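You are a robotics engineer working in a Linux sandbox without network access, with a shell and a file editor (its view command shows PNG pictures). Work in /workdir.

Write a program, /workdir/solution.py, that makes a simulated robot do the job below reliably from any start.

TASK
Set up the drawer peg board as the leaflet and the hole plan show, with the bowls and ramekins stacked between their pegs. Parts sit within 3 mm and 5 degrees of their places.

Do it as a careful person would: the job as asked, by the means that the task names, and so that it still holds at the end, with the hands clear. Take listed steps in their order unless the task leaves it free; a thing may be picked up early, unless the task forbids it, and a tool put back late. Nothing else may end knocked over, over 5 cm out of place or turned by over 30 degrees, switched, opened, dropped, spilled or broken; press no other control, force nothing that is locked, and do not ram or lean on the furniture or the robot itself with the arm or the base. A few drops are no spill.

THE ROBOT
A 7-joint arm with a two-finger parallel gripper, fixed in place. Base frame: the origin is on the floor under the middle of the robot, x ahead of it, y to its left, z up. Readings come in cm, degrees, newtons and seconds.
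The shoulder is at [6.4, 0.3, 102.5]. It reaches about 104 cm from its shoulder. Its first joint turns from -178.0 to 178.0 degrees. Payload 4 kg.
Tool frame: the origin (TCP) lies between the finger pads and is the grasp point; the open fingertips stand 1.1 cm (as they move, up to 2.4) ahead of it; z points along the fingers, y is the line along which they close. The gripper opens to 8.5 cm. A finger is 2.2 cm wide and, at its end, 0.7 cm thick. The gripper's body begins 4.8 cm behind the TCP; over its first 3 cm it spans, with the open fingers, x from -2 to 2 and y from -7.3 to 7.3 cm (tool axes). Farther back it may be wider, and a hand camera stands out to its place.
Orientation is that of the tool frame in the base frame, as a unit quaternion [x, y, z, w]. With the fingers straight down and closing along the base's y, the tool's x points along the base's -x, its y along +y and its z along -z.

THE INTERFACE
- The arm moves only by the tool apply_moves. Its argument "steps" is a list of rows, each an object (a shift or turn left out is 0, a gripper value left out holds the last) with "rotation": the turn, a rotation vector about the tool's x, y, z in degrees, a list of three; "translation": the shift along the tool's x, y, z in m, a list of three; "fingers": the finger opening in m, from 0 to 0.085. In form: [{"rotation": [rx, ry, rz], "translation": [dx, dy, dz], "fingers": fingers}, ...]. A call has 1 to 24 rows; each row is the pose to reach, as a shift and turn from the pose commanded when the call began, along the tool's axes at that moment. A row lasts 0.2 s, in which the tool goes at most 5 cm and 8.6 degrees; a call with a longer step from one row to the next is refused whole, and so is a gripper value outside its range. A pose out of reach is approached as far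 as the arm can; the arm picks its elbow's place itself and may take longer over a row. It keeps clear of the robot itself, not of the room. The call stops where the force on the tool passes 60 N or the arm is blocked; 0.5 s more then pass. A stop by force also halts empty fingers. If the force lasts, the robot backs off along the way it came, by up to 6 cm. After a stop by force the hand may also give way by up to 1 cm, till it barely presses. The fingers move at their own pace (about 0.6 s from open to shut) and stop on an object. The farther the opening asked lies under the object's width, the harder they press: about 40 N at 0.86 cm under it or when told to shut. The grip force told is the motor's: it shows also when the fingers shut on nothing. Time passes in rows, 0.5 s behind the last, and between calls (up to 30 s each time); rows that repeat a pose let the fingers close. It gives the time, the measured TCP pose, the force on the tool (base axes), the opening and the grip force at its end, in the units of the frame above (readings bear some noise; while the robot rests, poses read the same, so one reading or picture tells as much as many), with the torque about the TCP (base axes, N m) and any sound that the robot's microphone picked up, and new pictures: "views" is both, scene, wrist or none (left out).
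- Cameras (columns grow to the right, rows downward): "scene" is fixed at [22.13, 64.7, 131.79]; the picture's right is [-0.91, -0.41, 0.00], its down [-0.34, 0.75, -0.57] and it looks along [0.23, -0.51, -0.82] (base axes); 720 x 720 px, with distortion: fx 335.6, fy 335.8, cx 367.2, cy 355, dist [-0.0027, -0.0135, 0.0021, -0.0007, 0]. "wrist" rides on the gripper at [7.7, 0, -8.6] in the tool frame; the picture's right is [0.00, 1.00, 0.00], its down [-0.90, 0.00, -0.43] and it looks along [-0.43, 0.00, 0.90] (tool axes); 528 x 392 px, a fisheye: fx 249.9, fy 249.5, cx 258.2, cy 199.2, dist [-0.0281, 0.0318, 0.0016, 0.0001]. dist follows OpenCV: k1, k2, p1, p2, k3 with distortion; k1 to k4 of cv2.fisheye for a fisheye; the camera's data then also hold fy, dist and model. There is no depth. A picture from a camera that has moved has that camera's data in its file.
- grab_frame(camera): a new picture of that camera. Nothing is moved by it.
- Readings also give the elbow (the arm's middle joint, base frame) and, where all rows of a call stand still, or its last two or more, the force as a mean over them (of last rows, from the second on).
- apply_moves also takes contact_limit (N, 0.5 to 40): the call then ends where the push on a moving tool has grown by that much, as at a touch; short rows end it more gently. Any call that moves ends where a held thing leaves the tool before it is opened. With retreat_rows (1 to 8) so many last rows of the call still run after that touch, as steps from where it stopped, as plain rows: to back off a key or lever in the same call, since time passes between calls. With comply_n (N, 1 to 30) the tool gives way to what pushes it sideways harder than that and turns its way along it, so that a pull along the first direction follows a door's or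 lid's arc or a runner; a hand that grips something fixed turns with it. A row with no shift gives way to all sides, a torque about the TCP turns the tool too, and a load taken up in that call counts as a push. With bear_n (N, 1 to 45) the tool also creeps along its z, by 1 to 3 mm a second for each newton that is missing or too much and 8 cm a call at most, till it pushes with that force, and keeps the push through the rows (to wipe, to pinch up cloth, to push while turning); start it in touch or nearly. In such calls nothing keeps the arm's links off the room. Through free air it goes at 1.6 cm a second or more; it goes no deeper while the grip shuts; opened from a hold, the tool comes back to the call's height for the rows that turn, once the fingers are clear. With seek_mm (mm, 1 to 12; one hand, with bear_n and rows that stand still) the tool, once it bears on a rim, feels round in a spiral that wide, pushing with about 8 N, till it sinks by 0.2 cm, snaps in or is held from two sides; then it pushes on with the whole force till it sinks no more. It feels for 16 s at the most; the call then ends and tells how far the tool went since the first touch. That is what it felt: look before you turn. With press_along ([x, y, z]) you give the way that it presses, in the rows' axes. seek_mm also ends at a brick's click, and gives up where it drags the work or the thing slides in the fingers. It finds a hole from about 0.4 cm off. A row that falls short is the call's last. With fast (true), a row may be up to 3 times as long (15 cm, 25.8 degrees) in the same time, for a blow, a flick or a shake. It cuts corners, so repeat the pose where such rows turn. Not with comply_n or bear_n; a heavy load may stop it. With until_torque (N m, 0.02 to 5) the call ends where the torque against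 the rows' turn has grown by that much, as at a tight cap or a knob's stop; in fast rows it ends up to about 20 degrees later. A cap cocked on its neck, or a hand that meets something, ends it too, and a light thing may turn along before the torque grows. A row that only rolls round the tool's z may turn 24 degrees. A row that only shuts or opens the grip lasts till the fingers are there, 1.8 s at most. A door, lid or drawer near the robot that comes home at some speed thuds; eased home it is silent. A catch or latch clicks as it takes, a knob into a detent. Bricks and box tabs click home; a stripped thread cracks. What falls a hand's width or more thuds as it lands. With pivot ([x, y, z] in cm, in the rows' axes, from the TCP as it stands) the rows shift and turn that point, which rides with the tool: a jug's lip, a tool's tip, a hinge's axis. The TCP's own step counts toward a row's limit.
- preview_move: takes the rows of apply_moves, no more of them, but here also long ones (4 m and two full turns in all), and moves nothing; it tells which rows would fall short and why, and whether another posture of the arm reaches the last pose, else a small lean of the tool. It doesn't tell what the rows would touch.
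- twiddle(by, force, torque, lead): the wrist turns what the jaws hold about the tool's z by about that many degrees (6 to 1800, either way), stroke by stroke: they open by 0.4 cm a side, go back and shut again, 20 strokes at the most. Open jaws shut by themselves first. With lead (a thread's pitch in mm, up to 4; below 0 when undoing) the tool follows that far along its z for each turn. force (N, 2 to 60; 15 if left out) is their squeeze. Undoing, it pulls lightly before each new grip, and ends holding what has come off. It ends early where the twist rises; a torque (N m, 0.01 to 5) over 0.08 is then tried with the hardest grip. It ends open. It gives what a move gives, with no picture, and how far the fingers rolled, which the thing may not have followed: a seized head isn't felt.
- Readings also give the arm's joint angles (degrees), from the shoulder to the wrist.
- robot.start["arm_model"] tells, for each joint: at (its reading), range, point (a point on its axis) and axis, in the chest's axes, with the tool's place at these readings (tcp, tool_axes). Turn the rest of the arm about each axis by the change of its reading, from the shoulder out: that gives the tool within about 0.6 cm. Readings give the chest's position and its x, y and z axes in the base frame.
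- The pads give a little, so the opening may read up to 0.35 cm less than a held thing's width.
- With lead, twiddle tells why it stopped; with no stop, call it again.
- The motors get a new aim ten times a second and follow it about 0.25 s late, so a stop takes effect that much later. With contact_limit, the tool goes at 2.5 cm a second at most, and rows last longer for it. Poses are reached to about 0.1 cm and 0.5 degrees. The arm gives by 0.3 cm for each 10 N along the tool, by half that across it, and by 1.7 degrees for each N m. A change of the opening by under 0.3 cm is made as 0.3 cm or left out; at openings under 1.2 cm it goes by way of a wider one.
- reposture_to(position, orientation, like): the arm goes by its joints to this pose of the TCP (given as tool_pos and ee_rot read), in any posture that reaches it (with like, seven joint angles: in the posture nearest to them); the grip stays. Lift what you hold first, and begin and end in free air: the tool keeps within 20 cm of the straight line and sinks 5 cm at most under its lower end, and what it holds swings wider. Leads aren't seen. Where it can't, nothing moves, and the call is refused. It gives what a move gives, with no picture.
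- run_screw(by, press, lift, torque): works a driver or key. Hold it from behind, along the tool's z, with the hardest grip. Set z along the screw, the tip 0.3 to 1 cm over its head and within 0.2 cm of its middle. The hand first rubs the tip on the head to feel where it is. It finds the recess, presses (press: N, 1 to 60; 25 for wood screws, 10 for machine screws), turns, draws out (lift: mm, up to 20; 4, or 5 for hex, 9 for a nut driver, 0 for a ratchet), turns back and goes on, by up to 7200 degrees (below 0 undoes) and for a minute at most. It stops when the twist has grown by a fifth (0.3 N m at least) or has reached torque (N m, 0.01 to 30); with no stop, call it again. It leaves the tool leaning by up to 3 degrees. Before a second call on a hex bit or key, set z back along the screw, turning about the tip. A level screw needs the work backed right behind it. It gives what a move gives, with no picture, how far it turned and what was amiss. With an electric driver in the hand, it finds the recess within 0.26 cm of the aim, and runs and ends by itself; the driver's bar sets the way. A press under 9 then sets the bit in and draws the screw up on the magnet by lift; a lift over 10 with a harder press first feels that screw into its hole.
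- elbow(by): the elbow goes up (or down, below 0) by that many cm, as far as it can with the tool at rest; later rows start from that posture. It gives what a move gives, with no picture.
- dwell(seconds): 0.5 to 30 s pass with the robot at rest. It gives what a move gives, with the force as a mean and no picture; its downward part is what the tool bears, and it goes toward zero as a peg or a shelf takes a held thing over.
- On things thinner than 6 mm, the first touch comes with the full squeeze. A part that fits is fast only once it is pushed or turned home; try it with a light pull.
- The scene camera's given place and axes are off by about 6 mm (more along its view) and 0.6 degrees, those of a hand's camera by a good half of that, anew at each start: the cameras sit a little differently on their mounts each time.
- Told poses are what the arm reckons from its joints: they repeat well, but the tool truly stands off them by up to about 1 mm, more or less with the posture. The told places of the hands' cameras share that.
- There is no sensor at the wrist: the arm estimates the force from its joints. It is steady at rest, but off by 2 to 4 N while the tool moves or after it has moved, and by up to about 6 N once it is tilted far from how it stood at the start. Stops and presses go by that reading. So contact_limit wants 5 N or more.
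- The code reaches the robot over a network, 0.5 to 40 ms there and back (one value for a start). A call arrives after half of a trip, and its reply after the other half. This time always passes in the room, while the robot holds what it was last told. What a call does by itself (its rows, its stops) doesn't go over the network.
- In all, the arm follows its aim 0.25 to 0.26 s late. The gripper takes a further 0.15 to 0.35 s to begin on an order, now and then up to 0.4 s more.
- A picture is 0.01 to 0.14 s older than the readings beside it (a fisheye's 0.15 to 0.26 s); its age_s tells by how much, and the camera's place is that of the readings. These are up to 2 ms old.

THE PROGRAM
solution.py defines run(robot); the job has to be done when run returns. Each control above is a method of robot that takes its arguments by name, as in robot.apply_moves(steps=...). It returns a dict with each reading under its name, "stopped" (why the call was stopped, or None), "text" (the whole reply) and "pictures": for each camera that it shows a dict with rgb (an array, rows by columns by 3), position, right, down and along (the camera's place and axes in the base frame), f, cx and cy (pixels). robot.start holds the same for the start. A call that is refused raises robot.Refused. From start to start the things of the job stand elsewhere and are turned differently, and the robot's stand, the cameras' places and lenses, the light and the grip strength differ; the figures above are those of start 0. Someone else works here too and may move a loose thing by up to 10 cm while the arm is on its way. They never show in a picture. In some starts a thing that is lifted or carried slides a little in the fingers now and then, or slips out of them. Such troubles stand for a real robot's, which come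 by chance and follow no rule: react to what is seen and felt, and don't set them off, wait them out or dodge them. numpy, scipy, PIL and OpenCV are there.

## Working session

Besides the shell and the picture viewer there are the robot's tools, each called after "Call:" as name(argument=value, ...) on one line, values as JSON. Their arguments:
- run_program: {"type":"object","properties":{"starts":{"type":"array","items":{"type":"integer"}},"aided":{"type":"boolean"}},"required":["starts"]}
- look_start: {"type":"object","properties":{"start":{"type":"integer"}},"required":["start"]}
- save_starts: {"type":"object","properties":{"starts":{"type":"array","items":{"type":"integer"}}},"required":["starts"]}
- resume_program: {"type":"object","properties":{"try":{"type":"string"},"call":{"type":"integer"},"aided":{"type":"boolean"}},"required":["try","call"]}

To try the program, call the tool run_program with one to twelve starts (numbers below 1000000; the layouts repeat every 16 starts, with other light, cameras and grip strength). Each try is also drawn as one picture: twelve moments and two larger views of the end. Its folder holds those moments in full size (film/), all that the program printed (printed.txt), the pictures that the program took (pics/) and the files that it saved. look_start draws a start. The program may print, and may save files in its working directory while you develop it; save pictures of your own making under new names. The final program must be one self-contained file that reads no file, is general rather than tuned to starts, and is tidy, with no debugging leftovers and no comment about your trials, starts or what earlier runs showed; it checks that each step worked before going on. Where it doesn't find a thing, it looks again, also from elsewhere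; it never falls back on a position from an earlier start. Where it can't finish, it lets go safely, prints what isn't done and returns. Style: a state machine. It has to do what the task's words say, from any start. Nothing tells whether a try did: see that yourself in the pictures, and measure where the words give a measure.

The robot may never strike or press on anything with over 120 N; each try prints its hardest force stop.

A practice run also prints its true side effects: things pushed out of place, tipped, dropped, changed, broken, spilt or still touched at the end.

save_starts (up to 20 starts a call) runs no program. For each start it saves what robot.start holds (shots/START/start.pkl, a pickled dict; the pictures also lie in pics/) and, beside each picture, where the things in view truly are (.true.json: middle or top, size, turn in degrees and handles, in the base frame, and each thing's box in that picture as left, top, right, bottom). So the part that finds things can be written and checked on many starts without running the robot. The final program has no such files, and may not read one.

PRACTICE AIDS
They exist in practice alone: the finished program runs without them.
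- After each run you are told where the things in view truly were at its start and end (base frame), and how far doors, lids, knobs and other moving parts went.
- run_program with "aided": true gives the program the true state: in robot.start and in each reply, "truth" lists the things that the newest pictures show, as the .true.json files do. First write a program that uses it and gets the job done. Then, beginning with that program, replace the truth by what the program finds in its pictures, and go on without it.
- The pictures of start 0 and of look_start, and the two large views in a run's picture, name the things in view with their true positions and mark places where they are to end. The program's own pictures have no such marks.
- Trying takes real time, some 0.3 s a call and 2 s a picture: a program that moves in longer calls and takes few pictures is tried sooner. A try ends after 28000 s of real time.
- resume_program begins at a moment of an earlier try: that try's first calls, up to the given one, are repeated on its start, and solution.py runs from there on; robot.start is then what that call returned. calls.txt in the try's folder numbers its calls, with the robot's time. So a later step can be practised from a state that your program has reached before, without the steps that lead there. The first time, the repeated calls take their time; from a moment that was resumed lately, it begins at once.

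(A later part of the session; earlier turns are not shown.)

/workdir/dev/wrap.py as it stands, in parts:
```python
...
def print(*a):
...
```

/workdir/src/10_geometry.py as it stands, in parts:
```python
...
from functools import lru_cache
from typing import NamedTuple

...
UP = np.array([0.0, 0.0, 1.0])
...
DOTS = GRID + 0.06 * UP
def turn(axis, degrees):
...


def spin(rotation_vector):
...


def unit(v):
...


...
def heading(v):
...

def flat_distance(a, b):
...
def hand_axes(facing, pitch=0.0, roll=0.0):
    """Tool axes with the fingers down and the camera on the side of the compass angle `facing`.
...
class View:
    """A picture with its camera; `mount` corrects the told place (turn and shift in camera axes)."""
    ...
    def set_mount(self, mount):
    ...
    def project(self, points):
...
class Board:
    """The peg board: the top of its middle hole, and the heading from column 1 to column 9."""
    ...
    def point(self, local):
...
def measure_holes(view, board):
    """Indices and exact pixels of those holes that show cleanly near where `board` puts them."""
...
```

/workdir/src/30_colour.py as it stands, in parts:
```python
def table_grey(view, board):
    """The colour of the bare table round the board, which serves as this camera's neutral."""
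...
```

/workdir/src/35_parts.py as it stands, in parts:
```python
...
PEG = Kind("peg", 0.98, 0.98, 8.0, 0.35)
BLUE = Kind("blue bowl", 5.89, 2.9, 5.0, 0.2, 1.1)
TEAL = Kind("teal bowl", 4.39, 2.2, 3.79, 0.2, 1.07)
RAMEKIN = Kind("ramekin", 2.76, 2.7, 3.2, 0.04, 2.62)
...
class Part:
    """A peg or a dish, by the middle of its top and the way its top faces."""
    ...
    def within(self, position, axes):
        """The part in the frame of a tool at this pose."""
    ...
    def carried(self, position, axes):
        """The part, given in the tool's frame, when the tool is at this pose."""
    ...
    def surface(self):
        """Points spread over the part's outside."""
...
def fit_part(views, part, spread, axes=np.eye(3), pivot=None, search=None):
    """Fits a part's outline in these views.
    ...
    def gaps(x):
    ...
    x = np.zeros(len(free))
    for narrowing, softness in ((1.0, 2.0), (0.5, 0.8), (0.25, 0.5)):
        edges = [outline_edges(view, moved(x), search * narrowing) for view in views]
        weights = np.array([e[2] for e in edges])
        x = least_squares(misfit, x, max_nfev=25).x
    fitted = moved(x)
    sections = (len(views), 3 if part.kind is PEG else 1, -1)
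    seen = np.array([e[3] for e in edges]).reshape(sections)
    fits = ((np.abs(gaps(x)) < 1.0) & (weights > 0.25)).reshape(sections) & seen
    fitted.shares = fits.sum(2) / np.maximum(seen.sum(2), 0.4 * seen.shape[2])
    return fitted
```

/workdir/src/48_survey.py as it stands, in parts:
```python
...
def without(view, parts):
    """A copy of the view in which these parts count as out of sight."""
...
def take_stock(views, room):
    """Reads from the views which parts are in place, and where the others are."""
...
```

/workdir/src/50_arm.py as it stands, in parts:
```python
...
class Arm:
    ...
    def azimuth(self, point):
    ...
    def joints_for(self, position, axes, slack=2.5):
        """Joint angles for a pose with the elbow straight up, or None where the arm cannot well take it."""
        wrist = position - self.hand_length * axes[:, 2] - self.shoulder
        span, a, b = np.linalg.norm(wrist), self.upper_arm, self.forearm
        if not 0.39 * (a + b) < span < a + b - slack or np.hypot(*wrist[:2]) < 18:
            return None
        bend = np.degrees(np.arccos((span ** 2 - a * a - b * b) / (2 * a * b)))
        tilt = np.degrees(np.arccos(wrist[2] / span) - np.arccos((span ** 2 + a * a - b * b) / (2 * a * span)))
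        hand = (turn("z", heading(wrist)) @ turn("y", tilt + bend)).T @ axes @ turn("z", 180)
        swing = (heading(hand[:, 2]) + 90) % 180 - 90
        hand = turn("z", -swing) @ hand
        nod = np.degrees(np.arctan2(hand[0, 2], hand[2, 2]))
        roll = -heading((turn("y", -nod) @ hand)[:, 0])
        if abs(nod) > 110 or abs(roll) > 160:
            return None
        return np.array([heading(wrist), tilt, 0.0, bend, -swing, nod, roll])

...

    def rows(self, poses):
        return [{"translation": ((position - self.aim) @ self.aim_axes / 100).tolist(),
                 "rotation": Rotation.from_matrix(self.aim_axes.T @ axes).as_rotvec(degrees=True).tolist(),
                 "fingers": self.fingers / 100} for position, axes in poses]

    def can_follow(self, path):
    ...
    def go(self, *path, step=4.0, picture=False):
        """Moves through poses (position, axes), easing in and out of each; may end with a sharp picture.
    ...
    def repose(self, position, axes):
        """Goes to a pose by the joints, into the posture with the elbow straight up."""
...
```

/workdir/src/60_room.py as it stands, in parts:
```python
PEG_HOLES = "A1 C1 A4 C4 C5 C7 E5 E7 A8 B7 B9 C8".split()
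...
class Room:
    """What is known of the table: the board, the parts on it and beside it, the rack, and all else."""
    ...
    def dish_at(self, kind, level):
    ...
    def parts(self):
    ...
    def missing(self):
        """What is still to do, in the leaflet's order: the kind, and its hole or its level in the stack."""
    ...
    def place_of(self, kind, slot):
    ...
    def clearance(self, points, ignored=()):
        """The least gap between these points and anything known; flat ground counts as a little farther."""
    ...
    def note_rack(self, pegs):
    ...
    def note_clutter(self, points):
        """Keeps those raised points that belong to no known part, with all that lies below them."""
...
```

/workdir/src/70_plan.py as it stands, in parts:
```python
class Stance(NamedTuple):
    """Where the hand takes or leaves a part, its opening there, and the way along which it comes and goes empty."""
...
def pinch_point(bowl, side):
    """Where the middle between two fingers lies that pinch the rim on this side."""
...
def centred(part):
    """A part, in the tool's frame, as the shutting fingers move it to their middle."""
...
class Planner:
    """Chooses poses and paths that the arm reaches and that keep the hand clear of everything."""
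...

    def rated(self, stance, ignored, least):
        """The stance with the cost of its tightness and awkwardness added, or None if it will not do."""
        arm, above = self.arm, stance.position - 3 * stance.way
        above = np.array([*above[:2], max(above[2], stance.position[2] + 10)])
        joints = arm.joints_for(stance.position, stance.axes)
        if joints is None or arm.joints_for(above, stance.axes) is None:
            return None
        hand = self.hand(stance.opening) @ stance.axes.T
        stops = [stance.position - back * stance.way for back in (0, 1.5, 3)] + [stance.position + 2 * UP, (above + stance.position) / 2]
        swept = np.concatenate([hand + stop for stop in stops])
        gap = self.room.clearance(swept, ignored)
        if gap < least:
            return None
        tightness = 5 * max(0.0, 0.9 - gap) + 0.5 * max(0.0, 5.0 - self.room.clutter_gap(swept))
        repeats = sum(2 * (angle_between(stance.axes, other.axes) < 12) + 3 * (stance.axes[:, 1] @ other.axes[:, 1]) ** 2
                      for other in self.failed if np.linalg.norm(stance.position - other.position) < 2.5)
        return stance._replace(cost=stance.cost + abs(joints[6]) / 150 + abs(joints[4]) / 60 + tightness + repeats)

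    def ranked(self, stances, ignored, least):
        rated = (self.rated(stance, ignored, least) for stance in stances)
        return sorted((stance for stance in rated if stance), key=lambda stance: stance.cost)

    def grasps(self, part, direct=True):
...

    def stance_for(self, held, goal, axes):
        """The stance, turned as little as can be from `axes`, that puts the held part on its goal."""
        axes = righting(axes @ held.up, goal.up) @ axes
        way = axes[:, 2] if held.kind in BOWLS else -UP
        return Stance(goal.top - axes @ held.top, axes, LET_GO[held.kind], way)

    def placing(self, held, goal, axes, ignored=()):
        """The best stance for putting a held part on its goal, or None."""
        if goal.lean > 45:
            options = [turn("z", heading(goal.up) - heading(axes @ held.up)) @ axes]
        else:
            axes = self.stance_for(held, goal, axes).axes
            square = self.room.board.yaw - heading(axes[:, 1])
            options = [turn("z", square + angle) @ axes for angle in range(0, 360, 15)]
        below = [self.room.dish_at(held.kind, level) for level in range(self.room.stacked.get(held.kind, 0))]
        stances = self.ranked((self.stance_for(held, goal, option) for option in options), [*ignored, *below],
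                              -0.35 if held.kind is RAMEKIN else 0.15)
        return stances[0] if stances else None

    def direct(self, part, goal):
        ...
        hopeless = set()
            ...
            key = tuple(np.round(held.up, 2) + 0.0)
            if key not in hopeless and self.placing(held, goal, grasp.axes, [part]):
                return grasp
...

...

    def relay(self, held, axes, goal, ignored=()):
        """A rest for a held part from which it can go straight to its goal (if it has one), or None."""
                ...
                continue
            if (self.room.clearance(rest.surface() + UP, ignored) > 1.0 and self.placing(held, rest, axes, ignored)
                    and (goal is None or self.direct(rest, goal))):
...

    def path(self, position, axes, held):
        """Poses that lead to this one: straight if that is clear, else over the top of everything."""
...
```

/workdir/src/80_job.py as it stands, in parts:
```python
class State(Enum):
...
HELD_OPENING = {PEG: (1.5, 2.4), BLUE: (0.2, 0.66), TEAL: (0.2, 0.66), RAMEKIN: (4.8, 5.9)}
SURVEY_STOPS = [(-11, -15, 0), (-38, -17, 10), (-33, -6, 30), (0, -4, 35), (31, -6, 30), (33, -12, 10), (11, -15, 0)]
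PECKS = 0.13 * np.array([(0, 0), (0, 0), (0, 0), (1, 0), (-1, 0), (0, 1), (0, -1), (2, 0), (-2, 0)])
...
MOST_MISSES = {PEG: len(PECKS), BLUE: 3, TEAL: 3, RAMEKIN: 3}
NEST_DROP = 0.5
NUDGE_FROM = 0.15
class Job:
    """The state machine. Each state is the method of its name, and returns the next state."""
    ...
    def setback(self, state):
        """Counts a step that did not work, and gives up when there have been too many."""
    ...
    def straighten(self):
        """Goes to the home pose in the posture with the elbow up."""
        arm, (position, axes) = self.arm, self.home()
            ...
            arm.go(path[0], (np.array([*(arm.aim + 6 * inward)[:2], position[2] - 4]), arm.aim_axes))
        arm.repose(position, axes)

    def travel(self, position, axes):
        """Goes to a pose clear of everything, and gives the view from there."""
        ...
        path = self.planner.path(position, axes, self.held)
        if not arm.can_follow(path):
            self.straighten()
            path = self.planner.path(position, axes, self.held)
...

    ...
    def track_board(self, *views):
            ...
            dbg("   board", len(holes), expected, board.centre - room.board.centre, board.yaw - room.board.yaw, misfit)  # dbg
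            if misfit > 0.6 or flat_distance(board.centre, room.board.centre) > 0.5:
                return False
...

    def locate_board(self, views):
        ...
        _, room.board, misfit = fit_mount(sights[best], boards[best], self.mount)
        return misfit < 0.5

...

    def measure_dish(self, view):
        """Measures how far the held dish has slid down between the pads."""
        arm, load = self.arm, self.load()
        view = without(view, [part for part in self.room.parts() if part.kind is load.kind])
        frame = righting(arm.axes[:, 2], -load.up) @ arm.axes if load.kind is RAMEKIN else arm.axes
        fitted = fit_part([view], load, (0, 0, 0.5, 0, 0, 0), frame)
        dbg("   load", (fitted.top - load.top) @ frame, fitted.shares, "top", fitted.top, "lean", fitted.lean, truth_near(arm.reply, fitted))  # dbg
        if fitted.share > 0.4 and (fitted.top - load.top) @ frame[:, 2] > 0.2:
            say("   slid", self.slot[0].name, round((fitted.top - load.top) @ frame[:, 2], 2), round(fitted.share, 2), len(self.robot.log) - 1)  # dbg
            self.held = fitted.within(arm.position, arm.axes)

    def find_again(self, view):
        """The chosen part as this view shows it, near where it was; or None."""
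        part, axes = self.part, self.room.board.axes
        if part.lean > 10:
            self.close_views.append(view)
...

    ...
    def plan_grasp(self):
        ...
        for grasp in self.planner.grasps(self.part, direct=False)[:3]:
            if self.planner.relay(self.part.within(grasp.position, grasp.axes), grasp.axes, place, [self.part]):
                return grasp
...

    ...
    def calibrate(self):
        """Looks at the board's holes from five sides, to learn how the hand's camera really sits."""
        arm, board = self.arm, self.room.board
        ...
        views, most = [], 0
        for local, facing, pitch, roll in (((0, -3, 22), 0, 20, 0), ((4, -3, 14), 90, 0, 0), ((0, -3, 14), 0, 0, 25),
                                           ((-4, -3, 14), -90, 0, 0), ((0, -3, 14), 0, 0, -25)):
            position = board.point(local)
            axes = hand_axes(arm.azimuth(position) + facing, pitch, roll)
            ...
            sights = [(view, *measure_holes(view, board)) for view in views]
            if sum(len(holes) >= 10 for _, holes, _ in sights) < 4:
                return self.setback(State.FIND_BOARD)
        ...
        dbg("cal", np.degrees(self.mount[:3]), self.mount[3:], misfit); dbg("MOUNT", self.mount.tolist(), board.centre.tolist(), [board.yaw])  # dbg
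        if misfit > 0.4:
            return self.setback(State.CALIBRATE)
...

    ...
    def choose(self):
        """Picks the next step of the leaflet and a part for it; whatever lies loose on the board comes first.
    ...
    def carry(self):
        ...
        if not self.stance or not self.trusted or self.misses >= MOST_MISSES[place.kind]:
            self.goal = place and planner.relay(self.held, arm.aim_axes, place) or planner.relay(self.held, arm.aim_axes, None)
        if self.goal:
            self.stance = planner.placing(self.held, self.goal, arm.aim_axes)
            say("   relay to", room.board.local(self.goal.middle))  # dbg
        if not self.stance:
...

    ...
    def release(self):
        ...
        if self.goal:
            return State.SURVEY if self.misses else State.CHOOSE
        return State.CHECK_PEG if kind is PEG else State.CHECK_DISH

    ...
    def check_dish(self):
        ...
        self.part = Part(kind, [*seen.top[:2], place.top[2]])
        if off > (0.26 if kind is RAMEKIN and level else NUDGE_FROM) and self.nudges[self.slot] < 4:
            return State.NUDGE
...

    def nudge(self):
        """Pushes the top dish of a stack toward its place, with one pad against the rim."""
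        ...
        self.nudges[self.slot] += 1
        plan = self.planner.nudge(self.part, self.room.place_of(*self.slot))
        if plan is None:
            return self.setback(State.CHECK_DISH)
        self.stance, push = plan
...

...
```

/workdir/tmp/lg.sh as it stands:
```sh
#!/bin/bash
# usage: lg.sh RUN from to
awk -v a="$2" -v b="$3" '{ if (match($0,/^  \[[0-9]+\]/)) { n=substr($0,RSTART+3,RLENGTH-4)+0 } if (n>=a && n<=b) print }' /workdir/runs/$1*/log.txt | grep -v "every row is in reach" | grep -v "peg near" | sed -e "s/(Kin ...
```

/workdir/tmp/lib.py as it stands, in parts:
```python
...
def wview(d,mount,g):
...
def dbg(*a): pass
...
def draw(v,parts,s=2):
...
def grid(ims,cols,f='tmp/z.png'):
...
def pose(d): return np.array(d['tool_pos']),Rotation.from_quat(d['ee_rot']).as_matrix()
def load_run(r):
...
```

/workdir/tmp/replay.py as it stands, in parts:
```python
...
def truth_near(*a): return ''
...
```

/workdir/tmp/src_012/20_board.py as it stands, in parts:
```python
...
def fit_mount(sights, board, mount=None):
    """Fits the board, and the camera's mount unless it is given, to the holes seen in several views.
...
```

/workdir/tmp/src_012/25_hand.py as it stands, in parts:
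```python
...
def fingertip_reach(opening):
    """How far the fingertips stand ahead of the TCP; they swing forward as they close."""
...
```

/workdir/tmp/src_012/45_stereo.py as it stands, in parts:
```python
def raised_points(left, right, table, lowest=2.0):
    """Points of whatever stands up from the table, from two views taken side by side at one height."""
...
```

```bash
cd /workdir && cat > tmp/t39.py <<'E'
exec(open('tmp/lib.py').read())
for r in ('018_start14','018_start8','018_start3','018_start15','018_start6','018_start11'):
    L,m,B,g,V=load_run(r)
    idx=[i for i in range(30) if L[i][0] in('SURVEY','CALIBRATE') and L[i][1].get('pictures')]
    S={i:(v:=V(i),*measure_holes(v,B)) for i in idx}
    tb=L[0][1]['truth'][0]
    for use in ([5,6,7,8,9],[5,6,7,8,9]+[idx[6],idx[-3]],[i for i in idx if len(S[i][1])>10]):
        mm,b,mis=fit_mount([S[i] for i in use],B); out=[]
        for i in idx:
            v,h,p=S[i]; v.set_mount(mm)
            if len(h)>15: out.append(np.median(np.linalg.norm(v.project(b.point(DOTS[h]))-p,axis=1)))
        print(r[4:],np.degrees(mm[:3]),mm[3:],b.centre,round(b.yaw,2),round(mis,2),'cal',np.round(max(out[:5]),2),'far',np.round(np.mean(out[5:]),2),np.round(max(out[5:]),2))
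E
python3 tmp/t39.py
```

```text
start14 [-0.09  0.08 -0.65] [ 0.16  0.17 -0.5 ] [41.55 44.18 75.56] -44.35 0.16 cal 0.2 far 1.11 1.82
start14 [-0.04 -0.06 -0.34] [ 0.19  0.19 -0.49] [41.55 44.18 75.57] -44.7 0.28 cal 0.53 far 0.33 0.72
start14 [ 0.02 -0.03 -0.33] [ 0.18  0.23 -0.5 ] [41.55 44.19 75.57] -44.66 0.27 cal 0.61 far 0.29 0.62
start8 [-0.11 -0.03 -0.12] [-0.14  0.17  0.04] [49.5  38.44 75.48] -45.66 0.11 cal 0.11 far 0.92 1.42
start8 [-0.04 -0.16  0.12] [-0.1   0.2   0.05] [49.51 38.44 75.5 ] -45.93 0.28 cal 0.33 far 0.29 0.61
start8 [-0.01 -0.15  0.12] [-0.11  0.21  0.05] [49.5  38.45 75.51] -45.9 0.28 cal 0.4 far 0.25 0.51
start3 [ 0.08  0.17 -0.14] [ 0.3  -0.29 -0.34] [40.92 48.65 75.51] -51.77 0.16 cal 0.17 far 0.28 0.82
start3 [ 0.11  0.14 -0.18] [ 0.32 -0.28 -0.34] [40.92 48.65 75.52] -51.75 0.15 cal 0.17 far 0.26 0.81
start3 [ 0.15  0.16 -0.19] [ 0.31 -0.26 -0.34] [40.92 48.66 75.53] -51.75 0.2 cal 0.22 far 0.23 0.82Traceback (most recent call last):
  File "/workdir/tmp/t39.py", line 8, in <module>
    mm,b,mis=fit_mount([S[i] for i in use],B); out=[]
                        ~^^^
KeyError: 5
```

```bash
cd /workdir && tmp/lg.sh 018_start8 262 306 175 | grep -E "^##|load|set down|found|stopped" | sed -e 's/ q=\[[^]]*\]//' | cut -c1-170; cat > tmp/t40.py <<'E'
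exec(open('tmp/lib.py').read())
L,m,B,g,V=load_run('018_start8')
grid([draw(V(i),[],1) for i in (235,271,273,292,294) if L[i][1].get('pictures')],3)
E
python3 tmp/t40.py
```

```text
   found [-0.05  0.01  0.  ] (array([0.98]), array([35.88, 62.14, 79.01]), ['truth-mine [ 0.22  0.06 -0.01] tilt 0'])
## GRASP ('blue bowl', 1)
## CARRY ('blue bowl', 1)
   load [-0.   0.   0.5] [[0.97]] top [39.8  42.67 90.3 ] lean 0.61 ['truth-mine [-0.18  0.22  0.2 ] tilt 2']
## CARRY ('blue bowl', 1)
   load [-0.   -0.    0.16] [[0.71]] top [28.7  60.01 90.72] lean 0.41 ['truth-mine [-0.28 -0.11  0.28] tilt 2']
## SET_DOWN ('blue bowl', 1)
   set down at [0.03 0.07 0.07] False way [ 0.49  0.87 -0.  ]
## RELEASE ('blue bowl', 1)
## CHOOSE ('blue bowl', 1)
## APPROACH ('blue bowl', 1)
   found [-0.4  -0.06  0.  ] (array([0.98]), array([28.2 , 59.85, 78.99]), ['truth-mine [0.1  0.05 0.01] tilt 0'])
   found [-0.03 -0.04  0.  ] (array([0.92]), array([28.17, 59.81, 78.99]), ['truth-mine [0.13 0.09 0.01] tilt 0'])
## GRASP ('blue bowl', 1)
## CARRY ('blue bowl', 1)
   load [-0.   0.   1.2] [[0.76]] top [40.19 42.38 89.63] lean 0.44 ['truth-mine [-0.28  0.52  0.47] tilt 4']
## CARRY ('blue bowl', 1)
   load [-0.   -0.    0.01] [[0.71]] top [28.55 59.86 90.87] lean 0.26 ['truth-mine [-0.64 -0.06  0.43] tilt 4']
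## SET_DOWN ('blue bowl', 1)
   set down at [-0.02  0.01 -0.01] False way [ 0.48  0.88 -0.  ]
## RELEASE ('blue bowl', 1)
## CHOOSE ('blue bowl', 1)
## APPROACH ('blue bowl', 1)
   found [-0.94 -0.05  0.  ] (array([1.]), array([27.62, 59.81, 79.01]), ['truth-mine [ 0.08  0.09 -0.01] tilt 0'])
## CHOOSE ('blue bowl', 1)
## APPROACH ('blue bowl', 1)
```

View /workdir/tmp/z.png

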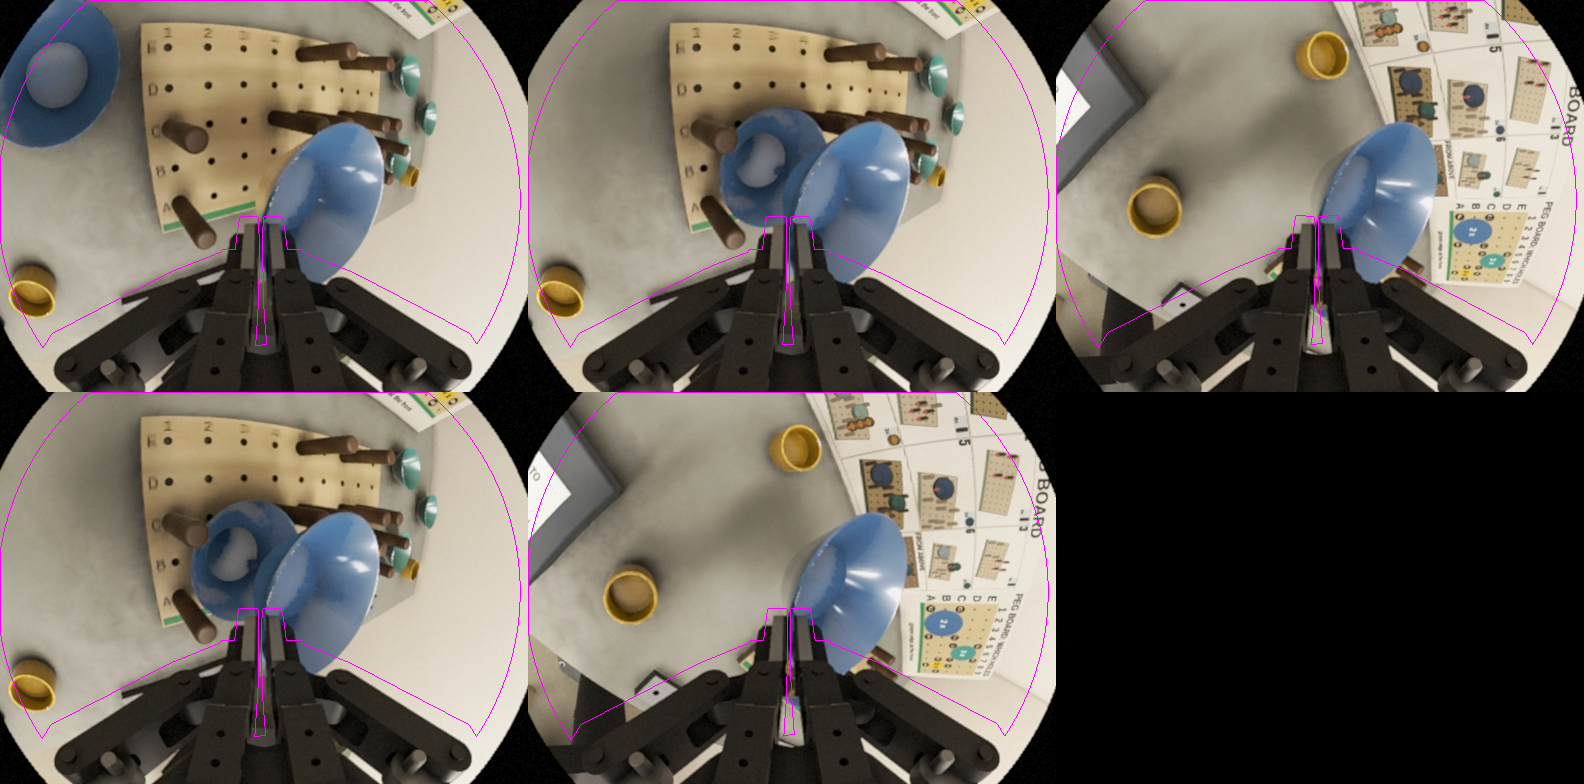

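```bash
cd /workdir && cat > tmp/t41.py <<'E'
exec(open('tmp/lib.py').read())
import os
if not os.path.exists('tmp/bowlheld.pkl'):
  C=[]
  for f in sorted(glob.glob('runs/01[48]_start*')):
    r=f[5:]; L,m,B,g,V=load_run(r+'/..//'+r) if False else (pickle.load(open(f+'/log.pkl','rb')),*[None]*4)
    txt=open(f+'/log.txt').read().split('\n')
    t=[l for l in txt if l.startswith('MOUNT')][-1]; m,c,y=[json.loads(x) for x in re.findall(r'\[.*?\]',t)]; m=np.array(m); B=Board(c,y[0])
    k=[i for i,(t,d) in enumerate(L) if t=='CALIBRATE' and d.get('pictures')][0]; g=table_grey(View(L[k][1]['pictures']['wrist'],m),B)
    slot=''; top=None
    for l in txt:
        if l.startswith('##'): slot=l
        if 'bowl' not in slot: continue
        kind=BLUE if 'blue' in slot else TEAL
        if l.startswith('   found ['): top=np.array(eval(re.findall(r'array\((\[.*?\])\)',l)[1]))
        k=re.match(r'  \[(\d+)\] apply',l)
        if not k: continue
        i=int(k.group(1)); d=L[i][1]
        if 'GRASP' in slot and d['opening']<1 and L[i-1][1]['opening']>1: held=centred(Part(kind,top).within(*pose(L[i-1][1])))
        if 'CARRY' in slot and 'PIC' in l:
            load=held.carried(*pose(d)); T=[t for t in d['truth'] if 'bowl' in t['name'] and np.linalg.norm(t['centre']-load.middle)<2]
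            if T: C.append((r,i,d,m,g,kind.name,held.top,held.up,T[0]))
  pickle.dump(C,open('tmp/bowlheld.pkl','wb'))
C=pickle.load(open('tmp/bowlheld.pkl','rb'))
for r,i,d,m,g,kn,top,up,T in C:
    kind=BLUE if 'blue' in kn else TEAL; held=Part(kind,top,up); p,A=pose(d); load=held.carried(p,A); v=wview(d,m,g)
    tr=(T['centre']-(load.middle+0.1*load.up))@A; sg=np.sign(held.top[1])
    piv=p+A@pinch_point(held,-held.top*[0,1,0])
    f1=fit_part([v],load,(0,0,.5,0,0,0),A); f2=fit_part([v],load,(0,0,.5,3,0,0),A,piv); f3=fit_part([v],load,(0,0,0,3,0,0),A,piv)
    ro=lambda f:-sg*np.degrees(np.cross(load.up,f.up))@A[:,0]
    print(f"{r[6:]:8} {i} {kn[0]} true {tr*[1,sg,1]} t{T['tilt']} | z {(f1.top-load.top)@A[:,2]:.2f} | z+r {(f2.middle-load.middle)@A*[1,sg,1]} {ro(f2):.1f} | r {ro(f3):.1f} op {d['opening']}")
E
python3 tmp/t41.py
```

```text
art10    244 b true [-0.03 -0.01  0.06] t0 | z -0.06 | z+r [-0.    0.15  0.39] 1.6 | r 0.2 op 0.43
art10    266 b true [ 0.02 -0.09  0.13] t0 | z 0.14 | z+r [0.   0.03 0.23] 0.4 | r -0.4 op 0.43
art10    317 t true [0.03 0.06 0.07] t0 | z -0.05 | z+r [ 0.   -0.06 -0.24] -0.8 | r 0.1 op 0.43
art12    235 b true [-0.02 -0.09  0.18] t1 | z 0.22 | z+r [ 0.   -0.1  -0.08] -1.1 | r -0.7 op 0.44
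art12    266 b true [-0.01 -0.01  0.13] t1 | z 0.18 | z+r [ 0.   -0.05  0.02] -0.6 | r -0.5 op 0.44
art12    298 t true [-0.05 -0.06  0.13] t1 | z 0.06 | z+r [0.   0.04 0.19] 0.5 | r -0.2 op 0.44
art13    239 b true [-0.1  -0.01  0.08] t0 | z 0.05 | z+r [ 0.   -0.01  0.01] -0.2 | r -0.2 op 0.48
art13    262 b true [-0.04 -0.12  0.21] t2 | z 0.38 | z+r [-0.   -0.1   0.13] -1.1 | r -1.3 op 0.36
art13    309 t true [-0.08  0.    0.04] t1 | z 0.06 | z+r [-0.   -0.    0.05] -0.1 | r -0.2 op 0.43
art14    264 b true [-0.1   0.05  0.07] t1 | z -0.20 | z+r [-0.    0.08  0.02] 0.9 | r 0.7 op 0.45
art14    298 b true [-0.11  0.    0.07] t0 | z -0.09 | z+r [ 0.    0.02 -0.05] 0.2 | r 0.3 op 0.45
art14    332 t true [-0.06  0.03  0.06] t1 | z -0.08 | z+r [0.   0.07 0.15] 1.0 | r 0.3 op 0.45
art15    235 b true [0.06 0.02 0.  ] t0 | z -0.09 | z+r [-0.    0.11  0.19] 1.2 | r 0.3 op 0.43
art15    324 b true [-0.06  0.03 -0.01] t0 | z -0.04 | z+r [ 0.   -0.03 -0.12] -0.4 | r 0.1 op 0.49
art15    346 t true [-0.02 -0.04 -0.  ] t0 | z -0.00 | z+r [-0.    0.01  0.02] 0.1 | r 0.0 op 0.49
art2     237 b true [-0.03 -0.01  0.11] t1 | z 0.16 | z+r [-0.    0.02  0.22] 0.2 | r -0.5 op 0.36
art2     263 b true [-0.01 -0.03  0.02] t0 | z -0.01 | z+r [ 0.   -0.09 -0.26] -1.0 | r -0.0 op 0.44
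art3     233 b true [ 0.08  0.06 -0.  ] t0 | z 0.02 | z+r [0.   0.02 0.06] 0.2 | r -0.1 op 0.4
art3     266 b true [ 0.08 -0.05  0.16] t1 | z 0.36 | z+r [ 0.   -0.07  0.14] -0.8 | r -1.1 op 0.36
art3     288 t true [-0.03  0.   -0.  ] t0 | z 0.03 | z+r [0.   0.   0.03] 0.1 | r -0.1 op 0.44
art5     299 b true [ 0.08 -0.05 -0.03] t1 | z 0.19 | z+r [0.   0.17 0.68] 1.9 | r -0.5 op 0.4
art5     335 b true [ 0.03 -0.13  0.03] t1 | z 0.22 | z+r [-0.    0.08  0.43] 0.8 | r -0.6 op 0.43
art5     359 t true [-0.06  0.03  0.01] t0 | z -0.30 | z+r [-0.   -0.02 -0.36] -0.3 | r 0.3 op 0.48
art6     239 b true [ 0.03 -0.04  0.01] t1 | z 0.16 | z+r [-0.    0.13  0.49] 1.5 | r -0.2 op 0.35
art6     264 b true [-0.07 -0.01  0.02] t1 | z -0.02 | z+r [-0.    0.03  0.04] 0.3 | r 0.1 op 0.49
art6     289 t true [ 0.07 -0.01 -0.06] t1 | z -0.23 | z+r [-0.    0.08  0.02] 1.2 | r 0.9 op 0.45
art8     235 b true [-0.01 -0.05  0.13] t2 | z 0.38 | z+r [ 0.   -0.04  0.29] -0.4 | r -1.2 op 0.43
art8     271 b true [ 0.03 -0.13  0.18] t2 | z 0.50 | z+r [-0.   -0.06  0.33] -0.7 | r -1.6 op 0.4
art8     273 b true [-0.04 -0.1   0.26] t2 | z 0.65 | z+r [-0.   -0.2   0.05] -2.2 | r -1.9 op 0.4
art8     292 b true [ 0.17 -0.22  0.5 ] t4 | z 1.19 | z+r [ 0.   -0.06  1.02] -0.7 | r -3.6 op 0.4
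art8     294 b true [ 0.11 -0.3   0.51] t4 | z 1.20 | z+r [ 0.   -0.06  1.02] -0.7 | r -3.5 op 0.4
art8     316 b true [-0.03  0.02  0.19] t1 | z 0.15 | z+r [-0.    0.01  0.18] 0.1 | r -0.5 op 0.47
art8     350 t true [-0.1   0.04  0.12] t0 | z -0.03 | z+r [ 0.   -0.03 -0.11] -0.4 | r 0.1 op 0.43
```

```bash
cd /workdir && python3 - <<'E'
def sub(f,a,b):
    s=open(f).read(); assert s.count(a)==1,(f,a,s.count(a)); open(f,'w').write(s.replace(a,b))
J='src/80_job.py'; P='src/70_plan.py'
sub('src/35_parts.py',"(np.abs(gaps(x)) < 1.0)","(np.abs(gaps(x)) < (1.0 if part.kind is PEG else 1.4))")
sub(J,"misfit > 0.6 or flat","misfit > 1.0 or flat")
sub(J,"return misfit < 0.5","return misfit < 1.5")
sub(J,"if misfit > 0.4:","if misfit > 0.7:")
sub(J,"from five sides","from many sides")
sub(J,"""        for local, facing, pitch, roll in (((0, -3, 22), 0, 20, 0), ((4, -3, 14), 90, 0, 0), ((0, -3, 14), 0, 0, 25),
                                           ((-4, -3, 14), -90, 0, 0), ((0, -3, 14), 0, 0, -25)):
""","""        for local, facing, pitch, roll in CALIBRATION_STOPS:
""")
sub(J,"SURVEY_STOPS = ","""CALIBRATION_STOPS = [((0, -3, 22), 0, 20, 0), ((4, -3, 14), 90, 0, 0), ((0, -3, 14), 0, 0, 25), ((-4, -3, 14), -90, 0, 0),
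                     ((0, -3, 14), 0, 0, -25), ((-26, -10, 23), 0, 10, 0), ((24, -10, 23), 0, 10, 0)]
SURVEY_STOPS = """)
sub(J,"for _, holes, _ in sights) < 4:","for _, holes, _ in sights) < 5:")
sub(J,"""        arm.repose(position, axes)

    def travel""","""        if abs(arm.reply["joint angles"][4]) > 90 or arm.reply["joint angles"][5] < 0:
            stretched = position + 12 * axes[:, 0] + 7 * UP, axes @ turn("y", 55)
            arm.go(stretched)
            arm.repose(*stretched)
            arm.go((position, axes))
        arm.repose(position, axes)

    def travel""")
sub(J,'"""Goes to the home pose in the posture with the elbow up."""','"""Goes to the home pose in the posture with the elbow up. A wrist that has flipped is turned back while straight."""')
s=open(J).read()
a=s.index("    def measure_dish"); b=s.index("    def find_again")
s=s[:a]+'''    def measure_dish(self, view):
        """Measures how far the held dish has slid down between the pads. A bowl droops as it slides."""
        arm, load = self.arm, self.load()
        view = without(view, [part for part in self.room.parts() if part.kind is load.kind])
        if load.kind is RAMEKIN:
            fitted = fit_part([view], load, (0, 0, 0.5, 0, 0, 0))
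        else:
            pivot = pinch_point(self.held, -self.held.top * [0, 1, 0]) - 5.7 * unit(self.held.top * [0, 1, 0])
            fitted = fit_part([view], load, (0, 0, 0, 2, 0, 0), arm.axes, arm.position + arm.axes @ pivot)
        dbg("   load", (fitted.top - load.top), fitted.shares, "top", fitted.top, "lean", fitted.lean, truth_near(arm.reply, fitted))  # dbg
        if fitted.share > 0.4 and fitted.top[2] < load.top[2] - 0.15:
            say("   slid", self.slot[0].name, round(load.top[2] - fitted.top[2], 2), len(self.robot.log) - 1)  # dbg
            self.held = fitted.within(arm.position, arm.axes)

'''+s[b:]
open(J,'w').write(s)
sub(J,"""            self.goal = place and planner.relay(self.held, arm.aim_axes, place) or planner.relay(self.held, arm.aim_axes, None)
""","""            self.goal = place and planner.relay(self.held, arm.aim_axes, place) or planner.relay(self.held, arm.aim_axes, None)
        if not self.stance and not self.goal:
            self.goal = self.part
""")
sub(J,"            return State.SURVEY if self.misses else State.CHOOSE","            return self.setback(State.SURVEY if self.misses else State.CHOOSE)")
sub(J,"plan = self.planner.nudge(self.part, self.room.place_of(*self.slot))\n        if plan is None:\n",
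      "plan = self.planner.nudge(self.part, self.room.place_of(*self.slot), 0.05 * (self.nudges[self.slot] - 1))\n        if plan is None:\n            self.nudges[self.slot] = MOST_NUDGES\n")
sub(J,"self.nudges[self.slot] < 4","self.nudges[self.slot] < MOST_NUDGES")
sub(J,"NEST_DROP = 0.5","MOST_NUDGES = 4\nNEST_DROP = 0.5")
# planner
sub(P,'''    def rated(self, stance, ignored, least):
        """The stance with the cost of its tightness and awkwardness added, or None if it will not do."""
        arm, above = self.arm, stance.position - 3 * stance.way
        above = np.array([*above[:2], max(above[2], stance.position[2] + 10)])
        joints = arm.joints_for(stance.position, stance.axes)
        if joints is None or arm.joints_for(above, stance.axes) is None:
            return None
''','''    def rated(self, stance, ignored, least, spare):
        """The stance with the cost of its tightness and awkwardness added, or None if it will not do.

        It needs a gap of `least` to all things, a bent wrist, and some reach left; with `spare`, a little more of each.
        """
        above = stance.position - 3 * stance.way
        above = np.array([*above[:2], max(above[2], stance.position[2] + 10)])
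        for position in (above, stance.position):
            joints = self.arm.joints_for(position, stance.axes, 2.0 + spare)
            if joints is None or joints[5] * np.cos(np.radians(joints[4])) < 6 + 4 * spare:
                return None
''')
sub(P,"if gap < least:","if gap < least + 0.15 * spare:")
sub(P,"""    def ranked(self, stances, ignored, least):
        rated = (self.rated(stance, ignored, least) for""","""    def ranked(self, stances, ignored, least, spare=False):
        rated = (self.rated(stance, ignored, least, spare) for""")
sub(P,"def placing(self, held, goal, axes, ignored=()):","def placing(self, held, goal, axes, origin=None):")
sub(P,'"""The best stance for putting a held part on its goal, or None."""','"""The best stance for putting a held part on its goal, or None. Planned ahead, the part is still at `origin`."""')
sub(P,"""        stances = self.ranked((self.stance_for(held, goal, option) for option in options), [*ignored, *below],
                              -0.35 if held.kind is RAMEKIN else 0.15)
""","""        stances = self.ranked((self.stance_for(held, goal, option) for option in options), below + [origin] * bool(origin),
                              -0.4 if held.kind is RAMEKIN else 0.05, bool(origin))
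""")
sub(P,"grasp.axes, [part]):","grasp.axes, part):")
sub(P,"def relay(self, held, axes, goal, ignored=()):","def relay(self, held, axes, goal, origin=None):")
sub(P,"(self.room.clearance(rest.surface() + UP, ignored) > 1.0 and self.placing(held, rest, axes, ignored)","(self.room.clearance(rest.surface() + UP, [origin] * bool(origin)) > 1.0 and self.placing(held, rest, axes, origin)")
sub(J,"place, [self.part]):","place, self.part):")
s=open(P).read()
a=s.index("    def nudge"); b=s.index("    def stance_for")
s=s[:a]+'''    def nudge(self, dish, place, beyond):
        """A stance astride the rim, from which one pad can push a dish toward its place, and that push; or None."""
        room, off, opening, gap = self.room, (dish.top - place.top) * [1, 1, 0], 2.4, 0.35
        level_axis = turn("z", self.arm.azimuth(dish.top))[:, 1]
        stances = []
        for angle, facing, slant in product(room.board.yaw + np.arange(0, 360, 7.5), (90, -90), (0, 10, 20)):
            side = turn("z", angle)[:, 0]
            if side @ unit(off) > 0.7:
                axes = spin(-np.radians(slant) * level_axis) @ hand_axes(angle + facing)
                pad = np.array([0, np.sign(facing) * opening / 2, fingertip_reach(opening) - 0.5])
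                stances.append(Stance(dish.top + (dish.kind.radius + gap) * side - axes @ pad, axes, opening, -UP,
                                      12 * (1 - side @ unit(off)) + slant / 5))
        stack = [room.dish_at(dish.kind, level) for level in range(room.stacked[dish.kind])]
        for stance in self.ranked(stances, stack, -0.2 if dish.kind is RAMEKIN else 0.3):
            side = unit(stance.axes[:, 1] * [1, 1, 0]) * np.sign(stance.axes[:, 1] @ off)
            return stance, -(gap + off @ side + beyond) * side
        return None

'''+s[b:]
open(P,'w').write(s)
sub('src/10_geometry.py',"from typing","from itertools import product\nfrom typing")
E
./build.sh
cat > tmp/mkrooms.py <<'E'
exec(open('tmp/lib.py').read())
import os
R={}
for s in range(16):
    f=sorted(glob.glob(f'runs/01[1248]_start{s}'))[-1]
    L=pickle.load(open(f+'/log.pkl','rb')); txt=open(f+'/log.txt').read().split('\n')
    t=[l for l in txt if l.startswith('MOUNT')][-1]; m,c,y=[json.loads(x) for x in re.findall(r'\[.*?\]',t)]; m=np.array(m); B=Board(c,y[0])
    k=[i for i,(t,d) in enumerate(L) if t=='CALIBRATE' and d.get('pictures')][0]; g=table_grey(View(L[k][1]['pictures']['wrist'],m),B)
    idx=[i for i,(t,d) in enumerate(L) if t=='SURVEY' and d.get('pictures')][:13]
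    views=[wview(L[i][1],m,g) for i in idx]; room=Room(B); take_stock(views,room)
    raised=[raised_points(a,b,room.table) for a,b in zip(views,views[1:]) if abs(np.linalg.norm(a.place-b.place)-5)<0.3]
    room.note_rack([p for p in room.loose if p.kind is PEG]); room.note_clutter(np.concatenate(raised))
    d=L[k][1]; p,A=pose(d); st={k:v for k,v in L[0][1].items() if k not in('pictures','truth')}
    R[s]=dict(c=c,y=y[0],loose=[(p.kind.name,p.top) for p in room.loose],clutter=room.clutter and np.array(room.clutter.data),start=st,cam=(d['pictures']['wrist']['position']-p)@A)
    print(s,f,len(room.loose),len(raised),flush=True)
pickle.dump(R,open('tmp/rooms.pkl','wb'))
E
python3 tmp/mkrooms.py | tr '\n' ';'
cat >> tmp/lib.py <<'E'
def mkjob(s):
    d=pickle.load(open('/workdir/tmp/rooms.pkl','rb'))[s]
    class Rb: start=d['start']; log=[0]; tag=''
    j=Job(Rb); room=j.room=Room(Board(d['c'],d['y'])); K={k.name:k for k in (PEG,BLUE,TEAL,RAMEKIN)}
    room.loose=[Part(K[n],t) for n,t in d['loose']]; room.note_rack([p for p in room.loose if p.kind is PEG])
    room.clutter=None if d['clutter'] is None else cKDTree(d['clutter']); room.on_table=np.array([p.top[:2] for p in room.loose])
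    j.planner=Planner(j.arm,room,d['cam']); return j
E
cat > tmp/t42.py <<'E'
exec(open('tmp/lib.py').read())
def say(*a): pass
for s in range(16):
    j=mkjob(s); room,pl=j.room,j.planner; out=[]; t=time.time()
    while room.missing():
        j.checked={(k,c-1):1 for k,c in room.stacked.items()}
        st=j.choose()
        if st is not State.APPROACH: out.append(f'FAIL {j.slot[0].name}{j.slot[1]}'); break
        g=j.stance; held=j.part.within(g.position,g.axes); room.loose=[p for p in room.loose if p is not j.part]
        kind,slot=j.slot; p=pl.placing(held,room.place_of(*j.slot),g.axes)
        if kind is PEG: room.seated.add(slot); out.append(str(round(np.degrees(np.arccos(min(1,-g.axes[2,2]))))) + ('' if p else '!'))
        else:
            room.stacked[kind]+=1; out.append(kind.name[0]+(f'{g.cost:.0f}/{p.cost:.0f}' if p else '!relay'))
            pc=room.place_of(kind,slot); miss=sum(pl.nudge(Part(kind,pc.top+0.2*turn('z',a)[:,0]),pc,0) is None for a in range(0,360,45))
            if miss: out[-1]+=f'n{miss}'
    print(s,*out,round(time.time()-t),flush=True)
E
python3 tmp/t42.py
```

```text
0 runs/011_start0 16 4;1 runs/011_start1 15 5;2 runs/018_start2 20 5;3 runs/018_start3 20 6;4 runs/012_start4 20 6;5 runs/018_start5 20 5;6 runs/018_start6 20 5;7 runs/012_start7 20 6;8 runs/018_start8 20 5;9 runs/012_start9 20 5;10 runs/014_start10 20 5;11 runs/018_start11 20 5;12 runs/014_start12 20 5;13 runs/014_start13 20 5;14 runs/018_start14 20 5;15 runs/018_start15 20 5;0 0 0 0 0 0 0 0 0 FAIL pegA8 4
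1 0 0 0 0 0 0 FAIL pegE5 3
2 0 0 0 0 0 0 0 0 0 0 0 0 b3/1 b2/1 t4/1 t2/1 t2/1 r1/5n1 r0/4 r1/1 28
3 0 0 0 0 0 0 5 0 0 0 0 0 b3/1 b1/1 t4/1 t3/1 t2/2 r0/5n2 r0/3 r2/1 28
4 0 0 0 0 0 0 5 5 0 0 0 0 b3/1 b1/1 t3/2 t3/1 t2/1 r0/5n1 r0/3 r5/3 33
5 0 0 0 0 0 0 0 0 0 0 0 0 b3/1 b2/1 t4/2 t2/1 t2/1 r0/5n2 r0/3 r2/1 37
6 0 0 0 0 0 0 0 0 0 0 0 0 b3/1 b2/1 t4/2 t3/1 t2/1 r0/5n2 r0/3 r2/2 58
7 0 10 0 0 0 0 15 15 0 0 0 0 b2/1 b1/1 FAIL teal bowl0 40
8 0 0 0 0 0 0 0 0 0 0 0 0 b3/1 b2/1 t3/1 t2/1 t2/1 r1/5n2 r0/3 r4/2 50
9 0 0 0 0 0 0 15 15 0 0 0 0 b3/1 b1/1 FAIL teal bowl0 47
10 0 0 0 0 0 0 0 0 0 0 0 0 b3/1 b2/1 t3/2 t3/1 t3/1 r0/5n1 r1/3 r1/1 76
Still running in the background as job /tmp/bash_jobs.1000/09d6d25a00f8 (pid 6022).
```

```bash
cd /workdir && sleep 200; cat /tmp/bash_jobs.1000/09d6d25a00f8/stdout | tail -5; cat > tmp/t43.py <<'E'
exec(open('tmp/lib.py').read())
for s in (7,9):
    j=mkjob(s); room,pl,arm=j.room,j.planner,j.arm; B=room.board
    room.seated=set(PEG_HOLES); room.stacked[BLUE]=2; room.loose=[p for p in room.loose if p.kind in (TEAL,RAMEKIN)]
    goal=room.dish_at(TEAL,0); print(s,flat_distance(goal.top,arm.shoulder),arm.azimuth(goal.top)-B.yaw)
    part=room.loose[0]; G=pl.grasps(part); print(len(G),flat_distance(part.top,arm.shoulder))
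    g=G[0]; held=part.within(g.position,g.axes); axes=pl.stance_for(held,goal,g.axes).axes; sq=B.yaw-heading(axes[:,1])
    for a in range(0,360,15):
        st=pl.stance_for(held,goal,turn('z',sq+a)@axes); above=st.position-3*st.way; above[2]=st.position[2]+10
        sp=[round(arm.upper_arm+arm.forearm-np.linalg.norm(p-arm.hand_length*st.axes[:,2]-arm.shoulder),1) for p in (st.position,above)]
        if min(sp)>0:
            hand=pl.hand(st.opening)@st.axes.T; stops=[st.position-b*st.way for b in (0,1.5,3)]+[st.position+2*UP,(above+st.position)/2]
            print(round(heading(st.way)-B.yaw)%360,sp,np.round(arm.joints_for(st.position,st.axes,0)[4:]) if arm.joints_for(st.position,st.axes,0) is not None else None,[round(room.clearance(hand+x),2) for x in stops])
E
python3 tmp/t43.py
```

```text
11 0 10 0 5 5 5 20 20 0 0 0 5 b2/1 b1/1 FAIL teal bowl0 12
12 0 0 0 0 0 0 0 0 0 0 0 0 b3/1 b2/1 t4/2 t3/1 t4/1 r0/5n2 r1/3 r3/1 31
13 0 0 0 0 0 0 0 0 0 0 0 0 b3/1 b2/1 t3/1 t2/1 t1/1 r1/5n1 r0/4 r1/1 30
14 0 0 0 0 0 0 0 0 0 0 0 0 b3/1 b2/1 t3/2 t3/1 t2/1 r0/5n1 r1/3 r4/2 33
15 0 5 0 0 0 0 15 15 0 0 0 0 b3/4 b1/1 FAIL teal bowl0 45
7 69.39139877779846 95.73306679290656
20 48.72123731739598
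15 [np.float64(4.1), np.float64(2.5)] [ 33.  79. -18.] [-0.74, -0.75, -0.58, -0.58, 0.75]
30 [np.float64(9.8), np.float64(8.5)] [ 38.  61. -14.] [-0.82, -0.62, -0.62, -0.61, -0.57]
45 [np.float64(15.2), np.float64(14.3)] [45. 45. -9.] [-0.94, -0.94, -0.8, -0.94, -0.79]
60 [np.float64(20.1), np.float64(19.4)] [53. 31. -3.] [-0.82, -0.62, -0.62, -0.61, -0.57]
75 [np.float64(23.7), np.float64(23.2)] [62. 18.  3.] [-0.08, 0.29, 0.75, 0.63, 0.75]
90 [np.float64(25.5), np.float64(25.2)] [60.  5. 23.] [1.08, 1.08, 1.13, 1.08, 1.97]
105 [np.float64(25.3), np.float64(24.9)] None [-0.74, -0.75, -0.58, -0.58, 0.75]
120 [np.float64(23.0), np.float64(22.5)] None [-0.82, -0.62, -0.62, -0.61, -0.57]
135 [np.float64(19.0), np.float64(18.3)] None [-0.94, -0.94, -0.8, -0.94, -0.79]
150 [np.float64(14.0), np.float64(13.0)] None [-0.82, -0.62, -0.62, -0.61, -0.57]
165 [np.float64(8.4), np.float64(7.1)] None [-0.74, -0.75, -0.58, -0.58, 0.75]
180 [np.float64(2.8), np.float64(1.2)] None [1.08, 1.08, 1.13, 1.08, 1.97]
9 69.0117020899961 85.8664493341208
7 62.14541255874533
0 [np.float64(2.6), np.float64(0.9)] [ 32.  85. -19.] [0.67, 1.06, 1.13, 1.08, 1.97]
15 [np.float64(8.2), np.float64(6.8)] [ 36.  66. -16.] [-0.74, -0.75, -0.58, -0.58, 0.75]
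30 [np.float64(13.8), np.float64(12.7)] [ 43.  50. -11.] [-0.82, -0.62, -0.62, -0.61, -0.57]
45 [np.float64(18.9), np.float64(18.1)] [51. 36. -6.] [-0.94, -0.94, -0.8, -0.94, -0.79]
60 [np.float64(23.0), np.float64(22.5)] [60. 22. -1.] [-0.82, -0.62, -0.62, -0.61, -0.57]
75 [np.float64(25.5), np.float64(25.1)] [68.  9.  9.] [-0.08, 0.29, 0.75, 0.63, 0.75]
90 [np.float64(26.0), np.float64(25.6)] [-59.   4. 154.] [1.08, 1.08, 1.13, 1.08, 1.97]
105 [np.float64(24.3), np.float64(23.9)] None [-0.74, -0.75, -0.58, -0.58, 0.75]
120 [np.float64(20.9), np.float64(20.2)] None [-0.82, -0.62, -0.62, -0.61, -0.57]
135 [np.float64(16.2), np.float64(15.2)] None [-0.94, -0.94, -0.8, -0.94, -0.79]
150 [np.float64(10.7), np.float64(9.5)] None [-0.82, -0.62, -0.62, -0.61, -0.57]
165 [np.float64(5.1), np.float64(3.5)] None [-0.74, -0.75, -0.58, -0.58, 0.75]
```

```bash
cd /workdir && python3 - <<'E'
def sub(f,a,b):
    s=open(f).read(); assert s.count(a)==1,(f,a,s.count(a)); open(f,'w').write(s.replace(a,b))
J='src/80_job.py'; P='src/70_plan.py'; A='src/50_arm.py'
sub(A,"swing = (heading(hand[:, 2]) + 90) % 180 - 90","swing = (heading(hand[:, 2]) + 90) % 180 - 90 if hand[2, 2] < 0.98 else 0.0")
sub(A,"    def rows(self","""    def flipped(self):
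        \"\"\"Whether the wrist has turned over, as it may when it passes through straight.\"\"\"
        return abs(self.reply["joint angles"][4]) > 110

    def rows(self""")
sub(J,'if abs(arm.reply["joint angles"][4]) > 90 or arm.reply["joint angles"][5] < 0:',"if arm.flipped():")
sub(J,"""        if not arm.can_follow(path):
            self.straighten()""","""        if arm.flipped() or not arm.can_follow(path):
            self.straighten()""")
sub(P,"""        for position in (above, stance.position):
            joints = self.arm.joints_for(position, stance.axes, 2.0 + spare)
            if joints is None or joints[5] * np.cos(np.radians(joints[4])) < 6 + 4 * spare:
                return None
""","""        joints = self.arm.joints_for(stance.position, stance.axes, 2.0 + spare)
        if joints is None or self.arm.joints_for(above, stance.axes, 2.0 + spare) is None:
            return None
""")
sub(P,"It needs a gap of `least` to all things, a bent wrist, and some reach left; with `spare`, a little more of each.","It needs a gap of `least` to all things and some reach left; with `spare`, a little more of each.")
sub(P,"        return stance._replace(cost=stance.cost + abs(joints[6]) / 150 + abs(joints[4]) / 60 + tightness + repeats)",
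"""        awkwardness = abs(joints[6]) / 150 + abs(joints[4]) / 60 + max(0.0, 12 - joints[5] * np.cos(np.radians(joints[4]))) / 4
        return stance._replace(cost=stance.cost + awkwardness + tightness + repeats)""")
E
for r in 012_start7 012_start9 018_start15; do grep -A3 "## SET_DOWN.*teal" runs/$r/log.txt | grep -o "q=\[[^]]*\]" | awk 'NR%3==0' | tr '\n' ' '; echo; done
cat > dev/e8.py <<'E'
def run(robot):
    j=Job(robot); arm=j.arm
    j.room=Room(Board([47.8,31.6,75.5],-44)); j.room.seated=set(PEG_HOLES)
    j.planner=Planner(arm,j.room,np.array([7.7,0,-8.6])); arm.fingers=0.0
    say(arm.reply['joint angles'],arm.flipped())
    j.straighten()
    say(arm.reply['joint angles'],arm.opening)
E
./build.sh dev/e8.py
```

```text
q=[54, 44, 3, 99, 30, 5, 53] q=[53, 43, 2, 99, 27, 6, 56] q=[52, 42, 1, 99, 24, 8, 59] q=[55, 43, 4, 98, 29, 7, 54] q=[56, 42, 5, 98, 30, 8, 51] q=[65, 44, 11, 95, 29, 15, 34] 
q=[34, 44, -10, 101, 47, 4, 52] q=[33, 43, -12, 100, 42, 5, 57] q=[27, 42, -18, 101, 36, 8, 64] q=[32, 42, -13, 100, 37, 6, 62] 
q=[34, 45, -8, 99, 32, 5, 63] q=[30, 44, -14, 97, 46, 9, 52] q=[39, 52, 8, 83, 40, 39, -8] q=[33, 41, -10, 98, 27, 10, 69] 
```

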